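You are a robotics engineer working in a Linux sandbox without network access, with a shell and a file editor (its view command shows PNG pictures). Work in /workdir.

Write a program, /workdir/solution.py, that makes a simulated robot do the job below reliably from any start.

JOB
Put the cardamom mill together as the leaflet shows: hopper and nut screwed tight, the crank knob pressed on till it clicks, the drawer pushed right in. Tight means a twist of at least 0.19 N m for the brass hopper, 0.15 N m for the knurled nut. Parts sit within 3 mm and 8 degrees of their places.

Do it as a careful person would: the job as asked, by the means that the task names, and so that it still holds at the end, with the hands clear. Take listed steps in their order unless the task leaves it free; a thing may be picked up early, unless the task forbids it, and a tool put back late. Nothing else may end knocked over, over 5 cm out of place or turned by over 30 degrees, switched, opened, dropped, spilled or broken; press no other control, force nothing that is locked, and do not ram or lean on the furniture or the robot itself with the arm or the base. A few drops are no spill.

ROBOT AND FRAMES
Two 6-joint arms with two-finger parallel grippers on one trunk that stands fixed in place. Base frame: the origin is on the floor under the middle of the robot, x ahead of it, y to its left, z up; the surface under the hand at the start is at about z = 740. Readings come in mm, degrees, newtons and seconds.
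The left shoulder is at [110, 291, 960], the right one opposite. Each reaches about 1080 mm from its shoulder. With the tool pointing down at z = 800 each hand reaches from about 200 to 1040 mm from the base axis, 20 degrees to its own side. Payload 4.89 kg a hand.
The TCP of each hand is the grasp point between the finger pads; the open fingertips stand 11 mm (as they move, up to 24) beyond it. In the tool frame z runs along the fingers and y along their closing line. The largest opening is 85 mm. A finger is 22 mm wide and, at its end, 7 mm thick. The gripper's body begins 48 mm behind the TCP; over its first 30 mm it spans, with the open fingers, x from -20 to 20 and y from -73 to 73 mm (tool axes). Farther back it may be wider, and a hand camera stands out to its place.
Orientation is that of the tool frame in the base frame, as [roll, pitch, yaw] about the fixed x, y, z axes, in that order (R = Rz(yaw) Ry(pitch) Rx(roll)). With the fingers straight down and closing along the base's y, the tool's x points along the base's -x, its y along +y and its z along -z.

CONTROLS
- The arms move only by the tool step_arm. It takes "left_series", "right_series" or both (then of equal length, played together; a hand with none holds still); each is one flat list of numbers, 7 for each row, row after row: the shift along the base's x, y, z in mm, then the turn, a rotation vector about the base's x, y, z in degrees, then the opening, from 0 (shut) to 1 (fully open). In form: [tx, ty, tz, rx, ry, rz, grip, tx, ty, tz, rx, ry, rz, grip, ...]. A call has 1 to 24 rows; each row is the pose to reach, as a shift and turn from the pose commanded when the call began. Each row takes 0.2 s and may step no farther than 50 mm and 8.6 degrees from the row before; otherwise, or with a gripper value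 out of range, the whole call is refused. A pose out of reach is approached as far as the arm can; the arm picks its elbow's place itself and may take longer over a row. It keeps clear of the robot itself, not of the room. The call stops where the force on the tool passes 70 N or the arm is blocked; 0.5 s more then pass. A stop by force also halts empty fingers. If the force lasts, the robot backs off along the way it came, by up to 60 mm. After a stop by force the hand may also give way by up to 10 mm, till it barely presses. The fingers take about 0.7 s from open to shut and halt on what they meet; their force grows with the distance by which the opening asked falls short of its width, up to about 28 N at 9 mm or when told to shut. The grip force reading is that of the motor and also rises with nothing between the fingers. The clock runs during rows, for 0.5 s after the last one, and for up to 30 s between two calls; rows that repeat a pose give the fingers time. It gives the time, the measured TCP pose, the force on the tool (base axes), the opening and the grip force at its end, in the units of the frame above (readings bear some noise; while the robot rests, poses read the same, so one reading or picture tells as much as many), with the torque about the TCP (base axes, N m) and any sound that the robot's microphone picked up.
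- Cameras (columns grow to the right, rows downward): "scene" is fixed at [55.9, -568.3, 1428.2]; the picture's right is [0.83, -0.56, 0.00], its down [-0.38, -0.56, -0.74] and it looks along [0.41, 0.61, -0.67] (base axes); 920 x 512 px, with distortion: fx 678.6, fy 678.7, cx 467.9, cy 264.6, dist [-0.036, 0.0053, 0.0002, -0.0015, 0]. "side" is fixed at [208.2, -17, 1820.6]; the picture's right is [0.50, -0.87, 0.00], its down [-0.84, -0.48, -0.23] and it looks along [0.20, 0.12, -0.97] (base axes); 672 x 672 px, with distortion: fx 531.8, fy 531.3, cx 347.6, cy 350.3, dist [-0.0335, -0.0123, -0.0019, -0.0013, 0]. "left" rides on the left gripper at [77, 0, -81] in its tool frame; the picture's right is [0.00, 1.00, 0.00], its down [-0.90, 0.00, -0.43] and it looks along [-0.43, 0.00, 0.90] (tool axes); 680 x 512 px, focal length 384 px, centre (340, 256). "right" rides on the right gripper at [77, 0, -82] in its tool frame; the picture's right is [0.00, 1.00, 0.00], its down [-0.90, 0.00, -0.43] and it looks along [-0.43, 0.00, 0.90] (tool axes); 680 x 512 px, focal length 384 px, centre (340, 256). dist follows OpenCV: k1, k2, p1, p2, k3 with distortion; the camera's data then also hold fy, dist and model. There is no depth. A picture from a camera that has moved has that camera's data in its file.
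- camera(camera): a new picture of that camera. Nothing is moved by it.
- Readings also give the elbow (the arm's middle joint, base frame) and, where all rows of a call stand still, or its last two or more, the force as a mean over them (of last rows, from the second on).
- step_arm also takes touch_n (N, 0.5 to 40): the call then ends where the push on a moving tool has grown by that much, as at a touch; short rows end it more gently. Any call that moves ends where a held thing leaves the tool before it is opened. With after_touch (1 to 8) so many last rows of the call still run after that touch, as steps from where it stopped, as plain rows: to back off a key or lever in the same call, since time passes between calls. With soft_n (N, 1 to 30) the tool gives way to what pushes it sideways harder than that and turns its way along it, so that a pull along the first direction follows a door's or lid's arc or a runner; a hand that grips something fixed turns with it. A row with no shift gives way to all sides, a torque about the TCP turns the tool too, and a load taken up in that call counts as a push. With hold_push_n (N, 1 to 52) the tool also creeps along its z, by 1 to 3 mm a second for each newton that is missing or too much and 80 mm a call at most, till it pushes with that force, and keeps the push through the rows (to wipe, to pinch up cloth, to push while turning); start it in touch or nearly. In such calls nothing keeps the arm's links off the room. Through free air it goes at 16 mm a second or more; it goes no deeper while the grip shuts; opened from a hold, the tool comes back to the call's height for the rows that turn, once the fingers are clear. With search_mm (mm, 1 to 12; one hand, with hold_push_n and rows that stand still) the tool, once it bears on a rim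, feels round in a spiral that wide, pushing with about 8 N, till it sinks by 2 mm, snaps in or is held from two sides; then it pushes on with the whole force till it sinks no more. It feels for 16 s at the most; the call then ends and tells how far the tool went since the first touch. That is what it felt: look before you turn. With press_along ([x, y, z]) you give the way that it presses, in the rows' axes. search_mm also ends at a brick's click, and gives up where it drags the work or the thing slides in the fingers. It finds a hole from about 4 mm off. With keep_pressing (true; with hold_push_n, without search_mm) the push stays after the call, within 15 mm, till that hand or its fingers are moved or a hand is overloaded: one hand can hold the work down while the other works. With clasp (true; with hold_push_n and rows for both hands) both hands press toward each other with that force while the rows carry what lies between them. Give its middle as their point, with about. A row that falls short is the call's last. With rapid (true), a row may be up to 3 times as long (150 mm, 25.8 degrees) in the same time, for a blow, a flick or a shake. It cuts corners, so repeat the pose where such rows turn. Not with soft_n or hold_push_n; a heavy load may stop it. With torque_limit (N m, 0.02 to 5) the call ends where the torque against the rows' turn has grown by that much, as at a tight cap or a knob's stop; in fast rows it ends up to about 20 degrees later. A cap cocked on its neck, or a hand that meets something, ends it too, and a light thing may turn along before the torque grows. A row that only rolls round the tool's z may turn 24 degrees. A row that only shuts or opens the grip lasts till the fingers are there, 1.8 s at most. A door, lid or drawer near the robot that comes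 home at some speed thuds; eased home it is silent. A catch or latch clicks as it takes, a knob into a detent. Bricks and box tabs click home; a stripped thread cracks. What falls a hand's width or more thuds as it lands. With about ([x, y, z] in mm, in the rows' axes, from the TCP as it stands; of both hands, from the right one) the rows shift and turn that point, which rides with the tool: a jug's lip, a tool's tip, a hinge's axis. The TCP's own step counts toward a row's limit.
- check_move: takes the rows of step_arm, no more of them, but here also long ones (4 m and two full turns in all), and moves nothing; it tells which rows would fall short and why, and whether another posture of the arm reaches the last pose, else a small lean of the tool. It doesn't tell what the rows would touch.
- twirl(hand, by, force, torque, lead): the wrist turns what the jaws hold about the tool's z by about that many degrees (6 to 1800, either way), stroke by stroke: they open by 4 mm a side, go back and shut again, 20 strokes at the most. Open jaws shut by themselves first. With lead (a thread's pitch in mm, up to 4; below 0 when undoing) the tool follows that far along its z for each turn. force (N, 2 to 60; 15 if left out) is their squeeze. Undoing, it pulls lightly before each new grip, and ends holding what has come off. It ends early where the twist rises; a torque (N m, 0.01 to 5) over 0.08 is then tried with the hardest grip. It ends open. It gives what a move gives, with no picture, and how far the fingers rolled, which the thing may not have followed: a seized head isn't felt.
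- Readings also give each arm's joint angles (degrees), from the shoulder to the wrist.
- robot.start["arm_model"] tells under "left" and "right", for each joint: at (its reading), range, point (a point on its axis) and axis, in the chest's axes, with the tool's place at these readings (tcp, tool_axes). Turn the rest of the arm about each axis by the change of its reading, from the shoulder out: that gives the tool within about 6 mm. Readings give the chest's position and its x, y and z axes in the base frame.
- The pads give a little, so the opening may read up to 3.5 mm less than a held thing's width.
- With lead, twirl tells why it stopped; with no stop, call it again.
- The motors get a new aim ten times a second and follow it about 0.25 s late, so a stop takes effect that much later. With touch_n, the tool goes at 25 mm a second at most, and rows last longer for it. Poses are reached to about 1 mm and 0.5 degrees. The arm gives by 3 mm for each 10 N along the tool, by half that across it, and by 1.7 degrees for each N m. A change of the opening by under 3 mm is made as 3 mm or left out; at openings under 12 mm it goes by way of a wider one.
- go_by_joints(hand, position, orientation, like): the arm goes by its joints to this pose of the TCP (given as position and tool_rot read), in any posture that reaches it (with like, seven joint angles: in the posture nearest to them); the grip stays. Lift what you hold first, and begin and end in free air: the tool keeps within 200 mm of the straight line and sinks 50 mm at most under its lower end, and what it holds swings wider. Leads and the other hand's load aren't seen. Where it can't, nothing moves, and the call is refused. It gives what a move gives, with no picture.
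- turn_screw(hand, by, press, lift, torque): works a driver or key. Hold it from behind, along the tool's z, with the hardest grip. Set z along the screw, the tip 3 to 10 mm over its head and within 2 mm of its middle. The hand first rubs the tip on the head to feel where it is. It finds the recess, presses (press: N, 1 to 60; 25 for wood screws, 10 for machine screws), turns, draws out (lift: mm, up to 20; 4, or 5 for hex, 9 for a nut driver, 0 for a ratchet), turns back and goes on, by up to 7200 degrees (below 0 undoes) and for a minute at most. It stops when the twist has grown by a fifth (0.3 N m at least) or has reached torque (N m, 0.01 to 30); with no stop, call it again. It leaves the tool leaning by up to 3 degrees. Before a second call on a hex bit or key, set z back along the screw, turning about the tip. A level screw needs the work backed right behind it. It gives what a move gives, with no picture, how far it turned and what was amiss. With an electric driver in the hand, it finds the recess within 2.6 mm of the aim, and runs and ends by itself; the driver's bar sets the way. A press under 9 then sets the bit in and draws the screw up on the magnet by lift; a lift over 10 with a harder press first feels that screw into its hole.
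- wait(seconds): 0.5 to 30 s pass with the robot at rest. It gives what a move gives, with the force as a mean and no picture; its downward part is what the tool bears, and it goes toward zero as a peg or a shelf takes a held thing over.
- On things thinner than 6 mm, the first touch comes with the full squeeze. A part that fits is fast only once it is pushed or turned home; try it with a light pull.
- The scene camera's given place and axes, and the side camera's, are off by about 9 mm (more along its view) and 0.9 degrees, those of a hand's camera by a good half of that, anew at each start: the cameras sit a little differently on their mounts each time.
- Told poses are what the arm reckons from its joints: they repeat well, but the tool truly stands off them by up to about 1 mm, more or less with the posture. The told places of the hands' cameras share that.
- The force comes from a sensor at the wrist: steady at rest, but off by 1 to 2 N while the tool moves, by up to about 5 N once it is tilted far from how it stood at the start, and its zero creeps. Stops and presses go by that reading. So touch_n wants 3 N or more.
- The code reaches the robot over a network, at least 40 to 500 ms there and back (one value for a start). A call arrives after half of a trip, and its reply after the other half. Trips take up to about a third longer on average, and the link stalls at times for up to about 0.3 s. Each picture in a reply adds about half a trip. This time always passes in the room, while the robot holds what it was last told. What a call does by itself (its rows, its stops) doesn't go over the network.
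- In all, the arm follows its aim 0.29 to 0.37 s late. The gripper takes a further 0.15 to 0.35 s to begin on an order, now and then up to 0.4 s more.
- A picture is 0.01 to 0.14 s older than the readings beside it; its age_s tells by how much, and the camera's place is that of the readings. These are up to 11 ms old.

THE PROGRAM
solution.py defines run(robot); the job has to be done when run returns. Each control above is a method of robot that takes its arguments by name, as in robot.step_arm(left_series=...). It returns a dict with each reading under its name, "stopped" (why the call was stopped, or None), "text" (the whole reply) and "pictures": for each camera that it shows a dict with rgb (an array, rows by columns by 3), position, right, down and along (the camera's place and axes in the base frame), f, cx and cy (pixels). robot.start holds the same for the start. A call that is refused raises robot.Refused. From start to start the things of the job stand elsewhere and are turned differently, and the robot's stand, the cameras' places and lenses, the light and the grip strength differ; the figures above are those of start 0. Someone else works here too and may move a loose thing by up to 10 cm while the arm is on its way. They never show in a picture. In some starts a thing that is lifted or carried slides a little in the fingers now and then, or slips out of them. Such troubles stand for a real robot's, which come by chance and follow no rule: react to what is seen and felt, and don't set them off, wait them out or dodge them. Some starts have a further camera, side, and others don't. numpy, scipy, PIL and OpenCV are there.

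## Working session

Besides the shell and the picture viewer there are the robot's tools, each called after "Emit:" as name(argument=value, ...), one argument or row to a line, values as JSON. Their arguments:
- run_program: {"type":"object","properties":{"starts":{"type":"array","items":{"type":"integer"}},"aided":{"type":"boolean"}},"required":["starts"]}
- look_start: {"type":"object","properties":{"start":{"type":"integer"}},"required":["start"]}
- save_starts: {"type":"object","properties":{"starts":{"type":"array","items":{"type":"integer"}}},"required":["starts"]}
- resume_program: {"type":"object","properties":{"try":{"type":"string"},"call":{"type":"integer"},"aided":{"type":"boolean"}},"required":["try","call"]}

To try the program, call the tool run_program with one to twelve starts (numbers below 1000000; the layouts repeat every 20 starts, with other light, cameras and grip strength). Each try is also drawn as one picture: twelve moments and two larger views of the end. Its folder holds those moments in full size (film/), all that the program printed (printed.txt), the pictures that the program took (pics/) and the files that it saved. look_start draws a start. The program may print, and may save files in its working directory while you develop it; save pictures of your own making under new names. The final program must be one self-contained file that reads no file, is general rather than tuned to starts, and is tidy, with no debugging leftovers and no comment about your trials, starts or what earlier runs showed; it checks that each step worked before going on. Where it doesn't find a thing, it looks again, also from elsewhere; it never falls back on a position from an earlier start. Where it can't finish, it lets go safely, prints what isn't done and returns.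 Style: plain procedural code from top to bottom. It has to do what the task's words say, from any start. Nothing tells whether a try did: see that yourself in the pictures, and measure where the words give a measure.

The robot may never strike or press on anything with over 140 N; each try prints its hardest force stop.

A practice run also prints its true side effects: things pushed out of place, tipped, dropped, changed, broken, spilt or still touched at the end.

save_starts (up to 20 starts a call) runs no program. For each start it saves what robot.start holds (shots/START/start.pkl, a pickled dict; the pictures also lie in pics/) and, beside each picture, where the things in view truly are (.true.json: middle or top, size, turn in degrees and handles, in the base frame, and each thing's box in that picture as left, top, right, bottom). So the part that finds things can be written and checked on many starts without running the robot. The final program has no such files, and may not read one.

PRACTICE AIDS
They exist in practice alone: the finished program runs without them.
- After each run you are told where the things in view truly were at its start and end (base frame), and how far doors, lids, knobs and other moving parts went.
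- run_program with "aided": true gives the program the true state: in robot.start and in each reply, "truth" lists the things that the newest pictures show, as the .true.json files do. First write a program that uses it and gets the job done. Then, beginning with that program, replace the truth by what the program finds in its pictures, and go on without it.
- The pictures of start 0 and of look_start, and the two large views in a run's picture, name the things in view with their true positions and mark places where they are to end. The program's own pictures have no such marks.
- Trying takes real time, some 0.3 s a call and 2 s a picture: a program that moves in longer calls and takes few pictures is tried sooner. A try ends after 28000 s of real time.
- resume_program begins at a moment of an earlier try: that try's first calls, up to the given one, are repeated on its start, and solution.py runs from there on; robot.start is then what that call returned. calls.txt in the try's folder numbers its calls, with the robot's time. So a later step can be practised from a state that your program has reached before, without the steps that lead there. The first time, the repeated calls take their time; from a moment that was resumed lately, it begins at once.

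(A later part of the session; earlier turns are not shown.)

```bash
cd /workdir && sed -n 420,700p src/i_job.py; cat src/c_models.py; cat build.py devhooks.py sumlog.py ed.py
```

```text
    if name != "shaft":
        note(name, pose)
    return seated


def steady_crank():
    """Sets the left hand's fingers loosely on both sides of the crank, so that the shaft can't turn along."""
    def fork():
        crank = places["crank"]
        for lean in (60, 52, 45):
            pose = pointing(apply(crank, [62, 0, 4]), heading(crank[:3, 0]), lean) @ shift(0, 0, -23)
            if easiest([[pose, pose @ BACK]], [45], all_but("crank"), ["left"])[0]:
                return pose
        raise Trouble("the left hand can't get to the crank")

    set_grip("left", 45)
    travel("left", fork() @ BACK)
    find_crank([look("left")])
    feel("left", fork(), step=5, touch=6)
    set_grip("left", 18)


def upright_grips(point, turns=(0,)):
    """Options (see easiest) for a hand to stand straight over the point and to turn there."""
    return [[pointing(point, yaw + angle) for angle in turns] for yaw in range(0, 360, 20)]


def grip_on_mill(options, width, things, hands=HANDS):
    """Takes hold at the first pose of the easiest option. Gives the hand and that option."""
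    hand, poses = easiest(options, [width, width + SPARE], things, hands)
    use(hand)
    set_grip(hand, width + SPARE)
    travel(hand, shift(0, 0, 40) @ poses[0])
    before = places["cabinet"]
    refit_cabinet([look(hand)])
    poses = [places["cabinet"] @ inv(before) @ pose for pose in poses]
    if not feel(hand, poses[0], step=5, touch=7) or norm((tool(hand) - poses[0])[:3, 3]) < 3:
        set_grip(hand, 0)
    log('grip on mill', hand, opening(hand), (inv(poses[0]) @ tool(hand))[:3, 3], force(hand))  # DEV
    if abs(opening(hand) - width) > 5:
        set_grip(hand, width + SPARE)
        state["doubt"] = True
        raise Trouble("the grip on the mill failed")
    return hand, poses


def tighten(name):
    """Screws the hopper or the nut down. If no hand holds it, one takes it."""
    stage(name + ' tighten')  # DEV
    hand, (width, _, heights, _) = state["hand"], HOLDS[name][0]
    if hand in state["held"]:
        axis = frame((tool(hand) @ state["held"].pop(hand)[1])[:3, 3])
    else:
        options = upright_grips(apply(places[name], Z * (heights[0] + finger_reach(width))), (0, -80, -160))
        hand = grip_on_mill(options, width, all_but(name), HANDS if name == "hopper" else ["right"])[0]
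        axis = frame(tool(hand)[:3, 3])
    if name == "nut":
        steady_crank()
    start = state["aim"][hand]
    angles = np.arange(7.5, np.clip(to_numbers(hand, start)[5] + 100, 16, 181), 7.5)
    play(hand, [axis @ turn(Z, -angle) @ inv(axis) @ start for angle in angles], hold_push_n=5, torque_limit=0.12)
    squeeze, torque, lead = (30, 0.27, 4) if name == "hopper" else (20, 0.24, 1)
    for _ in range(2 if name == "hopper" else 6):
        upright = pointing([*axis[:2, 3], tool(hand)[2, 3]], heading(-tool(hand)[:3, 0]))
        if norm((upright - tool(hand))[:3, 3]) > 1.2 or tilt(tool(hand)) < 178.5:
            set_grip(hand, width + 8)
            move(hand, upright)
        stopped = call("twirl", hand=hand, by=720, force=squeeze, torque=torque, lead=lead)["stopped"]
        state["aim"][hand], state["grip"][hand] = tool(hand), opening(hand)
        log('twirl', (inv(places["cabinet"]) @ tool(hand))[:3, 3], to_numbers(hand, tool(hand))[3:], stopped, state["now"]["text"].splitlines()[-3:-1])  # DEV
        if stopped:
            break
    if "torque" in (stopped or ""):
        state["fast"].add(name)
    set_grip(hand, width + SPARE)
    if name == "nut":
        set_grip("left", 45)
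        move("left", state["aim"]["left"] @ BACK)
        park("left")


def press_knob():
    """Presses the knob down with the shut fingertips until it clicks."""
    stage('knob press')  # DEV
    hand, poses = easiest(upright_grips(apply(places["knob"], Z * (48 + finger_reach(0)))), [0], places)
    use(hand)
    if opening(hand) > 3:
        travel(hand, shift(0, 0, 30) @ poses[0])
    set_grip(hand, 0)
    travel(hand, poses[0])
    rest = force(hand)[2]
    feel(hand, shift(0, 0, -22) @ poses[0], touch=4)
    for _ in range(16):
        if "knob" in state["fast"] or force(hand)[2] - rest > 52:
            break
        play(hand, [shift(0, 0, -2.5) @ state["aim"][hand]] * 3)
    log('pressed', force(hand))  # DEV
    move(hand, poses[0], step=20)


def pushes(cabinet, out):
    """Options (see easiest) for the shut fingers to push the drawer home from this far out."""
    options = []
    for lean in (10, 20, 0, 30):
        for sign in (-1, 1):
            yaw = heading(-sign * cabinet[:3, 1])
            options.append([pointing(apply(cabinet, [0, y, 25]), yaw, sign * lean) @ shift(0, 0, -finger_reach(0)) for y in (-out - 76, -72)])
    return options


def push_drawer():
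    """Pushes the drawer in by its knob until it stops."""
    stage('drawer push')  # DEV
    cabinet = places["cabinet"]
    hand, poses = easiest(pushes(cabinet, -(inv(cabinet) @ places["drawer"])[1, 3]), [0], all_but("drawer"))
    use(hand)
    travel(hand, shift(0, 0, 60) @ poses[0])
    set_grip(hand, 0)
    move(hand, poses[0], step=15)
    feel(hand, poses[1], touch=7)
    log('pushed', apply(inv(cabinet) @ tool(hand), Z * 24), force(hand))  # DEV
    move(hand, frame(cabinet[:3, 1] * -15) @ state["aim"][hand], step=10)
    move(hand, shift(0, 0, 50) @ state["aim"][hand])
    note("drawer", cabinet @ SHUT)


def fit_part(name):
    """Puts the part on, makes it fast, and checks that it sits where it belongs."""
    need("cabinet")
    if name not in mounted:
        put_on(name)
    if name not in ("hopper", "nut") and state["held"]:
        release(state["hand"])
    for _ in range(3):
        if name in SHORT and name not in state["fast"]:
            press_knob() if name == "knob" else tighten(name)
        elif name == "drawer":
            push_drawer()
        seated = inspect(name)
        if seated and (name in state["fast"] or name not in SHORT):
            return
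        if name != "knob":
            state["fast"].discard(name)
    if not seated:
        raise Trouble(f"the {name} won't go home")


def guide(options, width, things):
    """Takes hold at the first pose of the easiest option, goes through its other poses and lets go."""
    hand, poses = grip_on_mill(options, width, things)
    if len(poses) > 1:
        move(hand, *poses[1:], step=8, degrees=5)
    set_grip(hand, width + SPARE)


def point_crank():
    """Turns the crank by its nut to point as the leaflet shows, and trues it up by its knob."""
    stage('crank turn')  # DEV
    need("cabinet")
    level = shift(0, 0, SEATS["crank"])
    for allowed in (1.2, 1.6, 2, 2.5):
        cabinet = places["cabinet"]
        angle, miss = -heading(mounted["knob"][:3, 3]), (places["knob"] - cabinet @ level @ KNOB)[:2, 3]
        log('crank off by %.1f' % angle, miss)  # DEV
        if norm(miss) < allowed:
            return
        if norm(miss) > 7:
            point = apply(cabinet, Z * (SEATS["nut"] + 5 + finger_reach(25.6)))
            guide(upright_grips(point, (0, angle / 2, angle)), 25.6, all_but("nut"))
        else:
            point = apply(cabinet @ level @ KNOB, Z * (20 + finger_reach(28)))
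            guide([[pointing(point, heading(miss) + side)] for side in (90, -90)], 28, all_but("knob"))
        note("crank", places["cabinet"] @ level)
        note("knob", places["crank"] @ KNOB)
        views = view_mill()
        find_crank(views)
        note("knob", scan("knob", [places["knob"]], views, slack=(1, 1, 1, 1, 1, 5))[0])


def lane_is_free(cabinet):
    """Whether, with the cabinet standing so and the mill on it, a hand can slide the drawer in and push it home."""
    things, start = {**all_but(*HOLDS), "cabinet": cabinet, "hopper": cabinet @ shift(0, 0, 94)}, cabinet @ LANE[0]
    slides = [[start @ grip["pose"], cabinet @ LANE[1] @ grip["pose"]] for grip in grips("drawer", start, 40, 1)]
    return (above(room(all_but(*HOLDS, "cabinet"))[2], apply(start, SHAPES["drawer"]["corners"])).min() > 1
            and easiest(slides, [56], things)[0] and easiest(pushes(cabinet, 52), [0], things)[0])


def place_for_cabinet():
    """The least change of the cabinet's pose that leaves the drawer a way in; None if it needs none, or none helps."""
    cabinet, heights = places["cabinet"], room(all_but("cabinet"))[8]
    if lane_is_free(cabinet):
        return None
    for back, angle in sorted(itertools.product((0, 20, 40), range(-96, 97, 12)), key=lambda change: change[0] + change[1] ** 2 / 12)[1:]:
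        steps = [cabinet @ shift(0, back * part) @ turn(Z, angle * part) for part in (0.3, 0.65, 1)]
        if min(above(heights, apply(step, SHAPES["cabinet"]["corners"])).min() for step in steps) > -3:
            if lane_is_free(steps[-1]) and lane_is_free(steps[-1] @ shift(0, -4)):
                return steps[-1]
    return None


def ready_cabinet():
    """Finds the cabinet and its front, and shifts it a little if the drawer would have no way in."""
    for _ in range(3):
        need("cabinet")
        stage('cabinet')  # DEV
        views = []
        for front in (places["cabinet"], places["cabinet"] @ turn(Z, 180)):
            options = [[pointing(apply(front, [0, -out, up]), heading(front[:3, 1]) + angle)]
                       for out, up in ((110, 150), (60, 170), (0, 200)) for angle in (0, -25, 25)]
            hand, poses = easiest(options, [85], places)
            if hand:
                use(hand)
                set_grip(hand, 85)
                travel(hand, poses[0])
                views.append(look(hand))
        refit_cabinet(views)
        cabinet = fit_turns("cabinet", places["cabinet"], views + state["views"], slack=(1, 1, 1, 0.02, 0.02, 1))[0]
        cabinet = fit(SHAPES["cabinet"], cabinet, views, (1, 1, 1, 0.02, 0.02, 1))[0]
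        log('cabinet', ps(cabinet))  # DEV
        note("cabinet", cabinet)
        goal = place_for_cabinet()
        if goal is None:
            return
        log('shift cabinet by', ps(inv(cabinet) @ goal))  # DEV
        collar = [pointing(Z * (78 + finger_reach(48.6)), yaw) for yaw in (0, 180, 30, 210, -30, 150)]
        guide([[cabinet @ grip, shift(0, 0, 4) @ cabinet @ grip, shift(0, 0, 4) @ goal @ grip, goal @ grip] for grip in collar],
              48.6, all_but("cabinet"))
        note("cabinet", goal)
        state["views"] = []


# ---------------------------------------------------------------- the job

def run(robot):
    state.update(robot=robot, now=dict(robot.start), held={}, grey={}, barred=[], fast=set(), hand="right", surveys=0, doubt=True,
                 grip=dict.fromkeys(HANDS, 85.0), mount=dict.fromkeys(HANDS, NOMINAL_MOUNT))
    state["aim"] = {hand: tool(hand) for hand in HANDS}
    steps = ["cabinet", *list(SEATS)[:-1], "crank's direction", "drawer"]
    steps = dev_steps(steps)  # DEV
    failures = 0
    while steps and failures < 8:
        try:
            if failures:
                let_go()
            if steps[0] == "cabinet":
                ready_cabinet()
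            elif steps[0] in SEATS:
                fit_part(steps[0])
            else:
                point_crank()
            steps, failures = steps[1:], 0
            dev_done(steps)  # DEV
        except (Trouble, robot.Refused) as trouble:
            print(f"{steps[0]}: {trouble}")
            log('TROUBLE', steps[0], trouble)  # DEV
            failures += 1
            failures += dev_fail()  # DEV
    for _ in range(3):
        try:
            let_go()
            break
        except (Trouble, robot.Refused) as trouble:
            print(f"letting go: {trouble}")
    steps += [f"{name} made fast" for name in SHORT if name not in state["fast"] and name not in steps]
    print("Not done: " + ", ".join(steps) if steps else "The mill is put together.")
def tube(inner, outer, low, high, place=np.eye(4)):
    return lathe([(inner, low), (outer, low), (outer, high), (inner, high)], place)


def peg(radius, low, high, place=np.eye(4)):
    return lathe([(0, low), (radius, low), (radius, high - 0.8), (radius - 0.8, high), (0, high)], place)


SHAPES = {
    "cabinet": shape([box(-65, 65, -75, 75, 0, 12), box(-46, 46, -45, 45, 12, 51), box(-50, 50, -50, 50, 51, 76),
                      box(-29, 29, -60, 36, 12, 51, hole=True), tube(20.3, 24.3, 76, 86),
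                      box(-26, 26, -4.5, 4.5, 76, 88, hole=True), dict(tube(0, 4.3, 50, 77), hole=True)], 3),
    "shaft": shape([tube(0, 4, 0, 18), hexagon(10, 18, 103.6), box(-3.5, 3.5, -3.5, 3.5, 103.6, 114.6), peg(2.9, 114.6, 129.5)], 1.2),
    "cone burr": shape([lathe([(0, 0), (13.2, 0), (13.2, 3.7), (9.85, 14.7), (9.85, 26), (0, 26)]), hexagon(10.5, -1, 27, hole=True)], 1),
    "ring burr": shape([tube(14.5, 19.4, 0, 22), box(18, 23.8, -3, 3, 0, 22), box(-23.8, -18, -3, 3, 0, 22)]),
    "hopper": shape([lathe([(24.5, 0), (28.9, 0), (28.9, 20), (28.4, 22), (28.4, 58), (25.4, 58), (25.4, 26.2), (16.5, 26.2), (16.5, 22), (24.5, 22)])], 2),
    "bearing ring": shape([lathe([(21, 0), (24.5, 0), (24.5, 6.2), (28.5, 6.2), (28.5, 14), (21, 14)]), tube(6.25, 10, 0, 14),
                           box(9, 23, -3, 3, 4.5, 14), box(-23, -9, -3, 3, 4.5, 14)], 2),
    "lid": shape([lathe([(6.5, 0), (28.4, 0), (28.4, 10), (7.7, 10), (6.5, 8.8)])], 2),
    "crank": shape([box(-9.9, 9.9, -9.9, 9.9, 0, 11.8), box(9.9, 77.8, -6.7, 6.7, 0.3, 5.7), peg(3.5, 5.7, 23.5, shift(70)),
                    box(-3.7, 3.7, -3.7, 3.7, -1, 13, hole=True)]),
    "washer": shape([tube(3.8, 10.9, 0, 4)], 1),
    "nut": shape([lathe([(3.4, 0), (9, 0), (9, 5), (12.8, 5), (12.8, 15), (4, 15), (3.4, 14.4)])], 1),
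    "knob": shape([lathe([(3.5, 0), (11.2, 0), (11.2, 19), (14, 24.3), (14, 29.7), (12.8, 32), (10, 34), (0, 34), (0, 20), (3.5, 20)])], 1.2),
    "drawer": shape([box(-28, 28, -40, 40, 0, 35), box(-24, 24, -36.2, 36.2, 4, 36, hole=True),
                     lathe([(0, 0), (5, 0), (5, 9.2), (7.8, 9.2), (7.8, 18), (0, 18)], shift(0, -40, 20) @ turn(X, 90))], 2.5),
    "draining board": shape([box(-85, 85, -150, 150, 0, 10), box(-46.5, -38.5, -60, -20, 10, 18), box(20.5, 64.5, -111.5, -103.5, 10, 18),
                             box(20.5, 64.5, -61.5, -53.5, 10, 18), tube(6.5, 13.5, 10, 27, shift(-42.5, 110))], 4),
    "bamboo board": shape([box(-95, 95, -150, 150, 0, 10)], 4),
}
import sys,glob,re
head='import functools\nimport itertools\n\nimport cv2\nimport numpy as np\nfrom scipy.spatial.transform import Rotation\n\n'
parts=[open(f).read() for f in sorted(glob.glob('src/*.py'))]
s=head+'\n\n'.join(parts)
if sys.argv[1:]==['final']:
    s=open('doc.txt').read()+''.join(l for l in s.splitlines(True) if not l.rstrip().endswith('# DEV'))
else:
    s+='\n\n'+open('devhooks.py').read()+'\n'+''.join(open(f).read() for f in sys.argv[1:])
open('solution.py','w').write(s)
import pickle, time, os, json
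np.set_printoptions(precision=2,suppress=True,linewidth=250)
DEVN=[0,0,0];DEVT=time.process_time()
def dev_saw(hand,picture,view):
    DEVN[0]+=1;view['n']=DEVN[0]
    d=dict(f=picture['f'],cx=picture['cx'],cy=picture['cy'],jpg=cv2.imencode('.png',picture['rgb'])[1],tool=view['tool'],hand=hand,opening=opening(hand),mount=state['mount'][hand],held=dict(state['held']),clock=state['now']['clock'],tag=state.get('tag'),grey=state['grey'].get(hand),places=dict(places),mounted=dict(mounted),leaflet=SHAPES.get('leaflet'))
    pickle.dump(d,open(f'v{DEVN[0]:03d}_{hand}_{state.get("tag")}.pkl','wb'))
def log(*a):
    with open('log.txt','a') as f: print('[%.0f v%d c%d]'%(state['now']['clock'],DEVN[0],DEVN[1]),*a,file=f)
def stage(t): state['tag']=t.replace(' ','_');log('==',t,'cpu %.0f'%(time.process_time()-DEVT))
def ps(T): return f"{T[:3,3]} yaw {heading(T[:3,0]):.1f} tilt {T[:2,2]*57.3}"
def dev_call(control,arguments,reply):
    DEVN[1]+=1
    extra=[l[:200] for l in reply['text'].split('\n') if l and not l.startswith(('clock','left_','right_','chest','right joints','left joints','stopped','fingers rolled','strokes','the commanded pose now'))]
    s=reply['stopped']
    if extra or (s and 'changed by as much as was asked' not in s): log('   call',control,s,extra)
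def dev_steps(steps): return steps
def dev_done(steps): pass
def dev_fail():
    DEVN[2]+=1
    return 8*(DEVN[2]>=MAXFAIL)
MAXFAIL=8
"""usage: sumlog.py dir... : compact summary of the logs"""
import sys,re
for d in sys.argv[1:]:
    L=open(d+'/log.txt').read().splitlines()
    print('#####',d,L[-1][:20])
    out=[];pecks=0;cur=''
    for l in L:
        m=re.match(r'\[(\d+) v(\d+) c(\d+)\] (.*)',l)
        if not m: continue
        t,v,c,r=m.groups();w=r.split()
        if w[0]=='==':
            if w[1]=='survey': out.append(f'\n  <survey {t}>')
            elif 'pick' in w: out.append(f'\n  {t} v{v} {w[1]}:')
            elif 'turn' in w or w[1]=='cabinet': out.append(f'\n  {t} v{v} {w[1]}:')
        elif w[0]=='route': out.append(('L' if 'left' in r else 'R')+('' if 'True' in r else '(stage)'))
        elif w[0]=='close': out.append('c'+w[-3][1:])
        elif w[0]=='held': out.append('h'+'/'.join(x[1:] for x in re.findall(r'\] (\d\.\d\d)',r)))
        elif w[0]=='peck': out.append('z'+re.search(r'z (\S+)',r).group(1))
        elif w[0]=='inspect': out.append('far'+w[-3]+'('+w[-1][1:]+')')
        elif w[0]=='TROUBLE': out.append(f'\n   !!! {t} v{v} '+r[8:])
        elif w[0]=='call' and 'twist at the wrist rose' not in r: out.append('{'+r.strip()[5:150]+'}')
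        elif w[0]=='slide': out.append('y'+re.findall(r'-?[\d.]+',r)[1])
        elif w[0] in('touched','check','shift'): out.append('{'+r[:130]+'}')
        elif w[0]=='crank' and w[1]=='off': out.append('off'+' '.join(w[3:]))
        elif w[0]=='cabinet' and 'moved' in w and float(w[w.index('moved')-1])<0.55: out.append('cab'+w[w.index('moved')-1])
    print(' '.join(out))
def sub(p,old,new,n=1):
    s=open(p).read()
    assert s.count(old)>=1,(p,old)
    assert n!=1 or s.count(old)==1,(p,old,s.count(old))
    open(p,'w').write(s.replace(old,new))
def between(p,a,b,new):
    s=open(p).read();i=s.index(a);j=s.index(b,i+1) if b else len(s)
    open(p,'w').write(s[:i]+new+s[j:])
C,D,E_,F,G,H,J=['src/'+x+'.py' for x in 'c_models d_fit e_arm f_cal g_find h_plan i_job'.split()]
```

```bash
cd /workdir && cat src/a_geom.py src/b_shape.py src/d_fit.py
```

```text
# ---------------------------------------------------------------- geometry

X, Y, Z = np.eye(3)
DOWN = np.diag([-1.0, 1.0, -1.0])


def rot(vector):
    return Rotation.from_rotvec(vector, degrees=True).as_matrix()


def rotvec(R):
    return Rotation.from_matrix(R).as_rotvec(degrees=True)


def norm(v):
    return np.linalg.norm(v, axis=-1)


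def unit(v):
    v = np.asarray(v, float)
    return v / np.maximum(norm(v), 1e-9)[..., None]


def frame(p=(0, 0, 0), R=np.eye(3)):
    T = np.eye(4)
    T[:3, :3], T[:3, 3] = R, p
    return T


def shift(x=0.0, y=0.0, z=0.0):
    return frame([x, y, z])


def turn(axis, degrees):
    return frame(R=rot(axis * degrees))


def inv(T):
    return frame(-T[:3, :3].T @ T[:3, 3], T[:3, :3].T)


def apply(T, points):
    return np.asarray(points) @ T[:3, :3].T + T[:3, 3]


def swing(a, b):
    """The shortest rotation vector that takes direction a to direction b."""
    c = np.cross(a, b)
    return unit(c) * np.degrees(np.arctan2(norm(c), a @ b))


def heading(v):
    return float(np.degrees(np.arctan2(v[1], v[0])))


def wrap(degrees, period=360.0):
    return (degrees + period / 2) % period - period / 2


def tilt(T):
    return float(np.degrees(np.arccos(np.clip(T[2, 2], -1, 1))))
# ---------------------------------------------------------------- shapes

def lathe(profile, place=np.eye(4)):
    """A solid of revolution from a closed, anticlockwise (radius, height) outline."""
    profile = np.array(profile, float)
    low = profile[:, 1].min() - 1
    cells = np.round((profile - [0, low]) * 10).astype(np.int32)
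    section = np.zeros((cells[:, 1].max() + 11, cells[:, 0].max() + 11), np.uint8)
    cv2.fillPoly(section, [cells], 1)
    both = np.hstack([section[:, ::-1], section])
    depth = cv2.distanceTransform(both, cv2.DIST_L2, 3) - cv2.distanceTransform(1 - both, cv2.DIST_L2, 3)
    return dict(profile=profile, low=low, depth=depth[:, section.shape[1]:] / 10, place=place, hole=False)


def prism(outline, low, high, hole=False):
    """An upright solid, or a hole, from a convex, anticlockwise (x, y) outline."""
    return dict(outline=np.array(outline, float), low=low, high=high, hole=hole)


def box(x0, x1, y0, y1, z0, z1, hole=False):
    return prism([(x0, y0), (x1, y0), (x1, y1), (x0, y1)], z0, z1, hole)


def hexagon(flats, low, high, hole=False):
    angles = np.radians(np.arange(30, 390, 60))
    return prism(np.c_[np.cos(angles), np.sin(angles)] * flats / np.sqrt(3), low, high, hole)


def depth_in(solids, points):
    """About how far each point lies inside the solids; below 0 outside."""
    total = np.full(len(points), -9.0)
    for s in solids:
        if "profile" in s:
            p = apply(inv(s["place"]), points)
            rows, columns = s["depth"].shape
            i = np.clip(np.round((p[:, 2] - s["low"]) * 10), 0, rows - 1).astype(int)
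            j = np.clip(np.round(np.hypot(p[:, 0], p[:, 1]) * 10), 0, columns - 1).astype(int)
            d = s["depth"][i, j]
        else:
            inward = unit(np.roll(s["outline"], -1, 0) - s["outline"]) @ [[0, 1], [-1, 0]]
            d = (inward @ points[:, :2].T - (inward * s["outline"]).sum(1)[:, None]).min(0)
            d = np.minimum(d, np.minimum(points[:, 2] - s["low"], s["high"] - points[:, 2]))
        total = np.minimum(total, -d) if s["hole"] else np.maximum(total, d)
    return total


def stations(a, b, gap):
    n = max(1, round(norm(b - a) / gap))
    return a + (b - a) * ((np.arange(n) + 0.5) / n)[:, None]


def shape(solids, gap=1.5, lines=()):
    """Points along the lines and the sharp edges of the solids, and along their round sides for the outline."""
    def straight(a, b):
        points = stations(np.array(a), np.array(b), gap)
        return np.c_[points, np.tile(unit(np.subtract(b, a)), (len(points), 1))]

    edges, sides, rounds, hulls = [straight(a, b) for a, b in lines], [], [np.zeros((0, 12))], []
    for s in solids:
        curves = []
        if "profile" in s:
            outline, R, hull = s["profile"], s["place"][:3, :3], []
            for before, (r, z), after in zip(np.roll(outline, 1, 0), outline, np.roll(outline, -1, 0)):
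                came, way = unit((r, z) - before), unit(after - (r, z))
                a = np.linspace(0, 2 * np.pi, max(12, int(6.3 * r / gap)), endpoint=False)
                ring = np.c_[np.cos(a), np.sin(a), 0 * a]
                circle = np.c_[apply(s["place"], ring * r + Z * z), np.cross(Z, ring) @ R.T]
                hull.append(circle[:, :3])
                if r > 0 and came @ way < 0.75:
                    curves.append(circle)
                elif r > 0 and came[0] * way[1] > came[1] * way[0]:
                    rounds.append(np.hstack([circle, *((ring * d[1] - Z * d[0]) @ R.T for d in (came, way))]))
                if way[1] > 0.3:
                    sides += [[*apply(s["place"], Z * h), *R[:, 2], radius, *way]
                              for radius, h in stations(np.array([r, z]), after, gap)]
        else:
            hull = low, high = [np.c_[s["outline"], np.full(len(s["outline"]), z)] for z in (s["low"], s["high"])]
            curves = [straight(a, b) for a, b in [*zip(low, np.roll(low, 1, 0)), *zip(high, np.roll(high, 1, 0)), *zip(low, high)]]
        if not s["hole"]:
            hulls.append(np.vstack(hull))
        curves = np.vstack(curves)
        u = unit(np.cross(curves[:, 3:], [0.31, 0.52, 0.79]))
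        v = np.cross(curves[:, 3:], u)
        filled = sum((depth_in(solids, curves[:, :3] + 0.7 * (np.cos(a) * u + np.sin(a) * v)) > 0).astype(int)
                     for a in np.linspace(0, 2 * np.pi, 24, endpoint=False))
        edges.append(curves[(abs(filled - 12) > 1) & (filled > 2) & (filled < 21)])
    edges, rounds = np.vstack(edges), np.vstack(rounds)
    corners = np.vstack([edges[:, :3], rounds[:, :3], *hulls])
    low, high = corners.min(0), corners.max(0)
    probes = np.random.default_rng(0).uniform(low, high, (1500, 3))
    return dict(solids=solids, points=edges[:, :3], tangents=edges[:, 3:], sides=np.reshape(sides, (-1, 9)), rounds=rounds,
                hulls=hulls, corners=corners, inside=probes[depth_in(solids, probes) > 0.6][:150],
                middle=(low + high) / 2, reach=norm(high - low) / 2)


def outline_points(model, eye):
    """Edge and outline points, with their tangents, for an eye in the model's own frame."""
    centre, axis, (radius, outward, upward) = model["sides"][:, :3], model["sides"][:, 3:6], model["sides"][:, 6:].T
    along = ((eye - centre) * axis).sum(1)
    across = eye - centre - axis * along[:, None]
    cosine = (radius + outward / upward * along) / np.maximum(norm(across), 1e-6)
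    ok = abs(cosine) < 0.95
    sine = np.sqrt(1 - np.minimum(cosine ** 2, 1))
    rounds = model["rounds"]
    rim = ((eye - rounds[:, :3]) * rounds[:, 6:9]).sum(1) * ((eye - rounds[:, :3]) * rounds[:, 9:]).sum(1) < 0
    points, tangents = [model["points"], rounds[rim, :3]], [model["tangents"], rounds[rim, 3:6]]
    for sign in (1, -1):
        out = unit(across) * cosine[:, None] + sign * np.cross(axis, unit(across)) * sine[:, None]
        points.append((centre + out * radius[:, None])[ok])
        tangents.append((out * outward[:, None] + axis * upward[:, None])[ok])
    return np.vstack(points), np.vstack(tangents)


def hidden(model, pose, points, eye):
    """Which points the model, standing at pose, hides from the eye."""
    points, eye = apply(inv(pose), points), apply(inv(pose), eye)
    way = unit(eye - points)
    nearest = ((model["middle"] - points) * way).sum(1)
    near = norm(points + way * nearest[:, None] - model["middle"]) < model["reach"]
    start = np.maximum(nearest - model["reach"], 0.6)[near]
    steps = start[:, None] + np.linspace(0, 1, 36) ** 1.4 * (nearest[near] + model["reach"] - start)[:, None]
    probes = points[near, None] + way[near, None] * steps[..., None]
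    result = np.zeros(len(points), bool)
    result[near] = (depth_in(model["solids"], probes.reshape(-1, 3)) > 0.22).reshape(steps.shape).any(1)
    return result
# ---------------------------------------------------------------- fitting a shape to pictures

def project(view, points):
    p = apply(inv(view["camera"]), points)
    return p[..., :2] / np.maximum(p[..., 2:], 1.0) * view["f"] + view["centre"]


def sample(image, pixels):
    pixels = pixels.astype(np.float32)
    return cv2.remap(image, pixels[..., 0], pixels[..., 1], cv2.INTER_CUBIC, borderMode=cv2.BORDER_REPLICATE)


def in_sight(view, points, others=()):
    """Which points lie in the picture and are hidden neither by the fingers nor by the other things."""
    height, width = view["fingers"].shape
    u, v = project(view, points).T
    ok = (u > 4) & (u < width - 5) & (v > 4) & (v < height - 5)
    distance = apply(inv(view["camera"]), points)[:, 2]
    ok[ok] = distance[ok] < view["fingers"][v[ok].astype(int), u[ok].astype(int)]
    for model, pose in others:
        ok[ok] = ~hidden(model, pose, points[ok], view["camera"][:3, 3])
    return ok


def visible_edges(model, pose, view, others=()):
    eye = view["camera"][:3, 3]
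    points, tangents = outline_points(model, apply(inv(pose), eye))
    world = apply(pose, points)
    ok = abs((unit(eye - world) * (tangents @ pose[:3, :3].T)).sum(1)) < 0.97
    ok[ok] = in_sight(view, world[ok], [(model, pose), *others])
    return points[ok], tangents[ok]


def nearest_edges(view, points, tangents, spread):
    """For each point: the edge's normal in the picture, the way to the best edge along it, and its clarity."""
    pixels = project(view, points)
    along = unit(project(view, points + 0.1 * tangents) - pixels)
    normal = along @ [[0, 1], [-1, 0]]
    steps = np.arange(-np.ceil(2 * spread + 1), np.ceil(2 * spread + 1) + 0.1, 0.5)
    line = pixels[:, None] + normal[:, None] * steps[:, None]
    strips = [sample(view["image"], line + k * along[:, None]) for k in (-2, -1, 0, 1, 2)]
    mean = sum(strips) / 5
    light = 2 * np.sqrt(np.maximum(mean.mean((1, 2)), 0) + 6)[:, None]
    slope = norm(mean[:, 2:] - mean[:, :-2]) / light
    lengthwise = norm(strips[4] + strips[3] - strips[1] - strips[0])[:, 2:-2] / 6 / light
    left, middle, right = slope[:, :-2], slope[:, 1:-1], slope[:, 2:]
    offset = steps[2:-2] + np.clip(0.25 * (left - right) / np.minimum(left - 2 * middle + right, -1e-9), -0.25, 0.25)
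    clarity = middle ** 2 / (middle ** 2 + (2 * lengthwise) ** 2 + view["grain"] ** 2)
    merit = ((middle >= left) & (middle > right)) * clarity * middle ** 0.4 * np.exp(-0.5 * (offset / spread) ** 2)
    best = np.arange(len(points)), merit.argmax(1)
    return normal, offset[best], clarity[best] * (merit[best] > 0)


def fit(model, pose, views, slack=(5, 5, 5, 10, 10, 10), spreads=(4, 3, 2, 1.5, 1, 1, 0.8, 0.8), others=(), prior=None, pivot=None):
    """Moves the model until its edges lie on those in the views. Slack is how far (mm, degrees) it may
    be from the prior pose. Gives the pose and the share of its visible edges that the views confirm."""
    prior = pose if prior is None else prior
    pivot = model["middle"] if pivot is None else pivot
    stiffness = 1 / np.array(slack, float) ** 2
    score, edges = 0.0, []
    for k, spread in enumerate(spreads):
        if k % 4 == 0:
            edges = [(view, *visible_edges(model, pose, view, others)) for view in views]
            edges = [e for e in edges if len(e[1]) > 5]
        if not edges:
            return pose, 0.0
        middle = apply(pose, pivot)
        rows, misses, clarities = [], [], []
        for view, points, tangents in edges:
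            world = apply(pose, points)
            normal, offset, clarity = nearest_edges(view, world, tangents @ pose[:3, :3].T, spread)
            p = apply(inv(view["camera"]), world)
            pull = np.c_[normal, -(normal * p[:, :2]).sum(1) / p[:, 2]] * (view["f"] / p[:, 2:])
            pull = pull @ view["camera"][:3, :3].T
            rows.append(np.c_[pull, np.radians(np.cross(world - middle, pull))])
            misses.append(offset)
            clarities.append(clarity)
        J, miss, clarity = np.vstack(rows), np.concatenate(misses), np.concatenate(clarities)
        drift = np.r_[middle - apply(prior, pivot), rotvec(pose[:3, :3] @ prior[:3, :3].T)]
        step = np.zeros(6)
        for _ in range(3):
            weight = clarity / (1 + ((miss - J @ step) / spread) ** 2) ** 2 / (spread ** 2 + 1)
            step = np.linalg.solve(J.T @ (J * weight[:, None]) + np.diag(stiffness + 1e-3),
                                   J.T @ (weight * miss) - stiffness * drift)
        pose = frame(middle + step[:3], rot(step[3:])) @ frame(-middle) @ pose
        score = float(np.mean(clarity * np.exp(-0.5 * ((miss - J @ step) / 0.7) ** 2)))
    return pose, score


def best_fit(model, poses, views, **options):
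    return max((fit(model, pose, views, **options) for pose in poses), key=lambda result: result[1])


def finger_reach(opening):
    """How far the fingertips stand beyond the TCP at this opening."""
    return float(np.interp(opening, [0, 20, 40, 60, 72, 85], [24, 23.6, 22, 18.6, 15.6, 11]))


def finger_depths(mount, f, centre, size, opening):
    """For each pixel of a hand's camera, the depth beyond which the fingers hide things."""
    depths = np.full(size, 1e4, np.float32)
    view = dict(camera=mount, f=f, centre=centre)
    tip, gap = finger_reach(opening), opening / 2
    for sign in (1, -1):
        for y0, y1, z0, z1, half in ((-0.5, 9, tip - 39, tip + 0.7, 11.7), (6, 15, tip - 39, tip - 6, 9),
                                     (2, 34, tip - 62, tip - 34, 15)):
            corners = [(x, sign * (gap + y), z) for x in (-half, half) for y in (y0, y1) for z in (z0, z1)]
            cv2.fillConvexPoly(depths, cv2.convexHull(np.round(project(view, corners)).astype(np.int32)), 0.0)
    return depths


def make_view(picture, hand, tool_pose, opening):
    image = cv2.GaussianBlur(picture["rgb"].astype(np.float32), (0, 0), 0.6)
    centre, mount = np.array([picture["cx"], picture["cy"]]) - 0.5, state["mount"][hand]
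    return dict(picture=picture, image=image, f=picture["f"], centre=centre, tool=tool_pose, camera=tool_pose @ mount,
                grain=2.5 * float(np.median(norm(np.diff(np.sqrt(image[::3] + 6), axis=1)))), grey=state["grey"].get(hand),
                fingers=finger_depths(mount, picture["f"], centre, image.shape[:2], opening))
```

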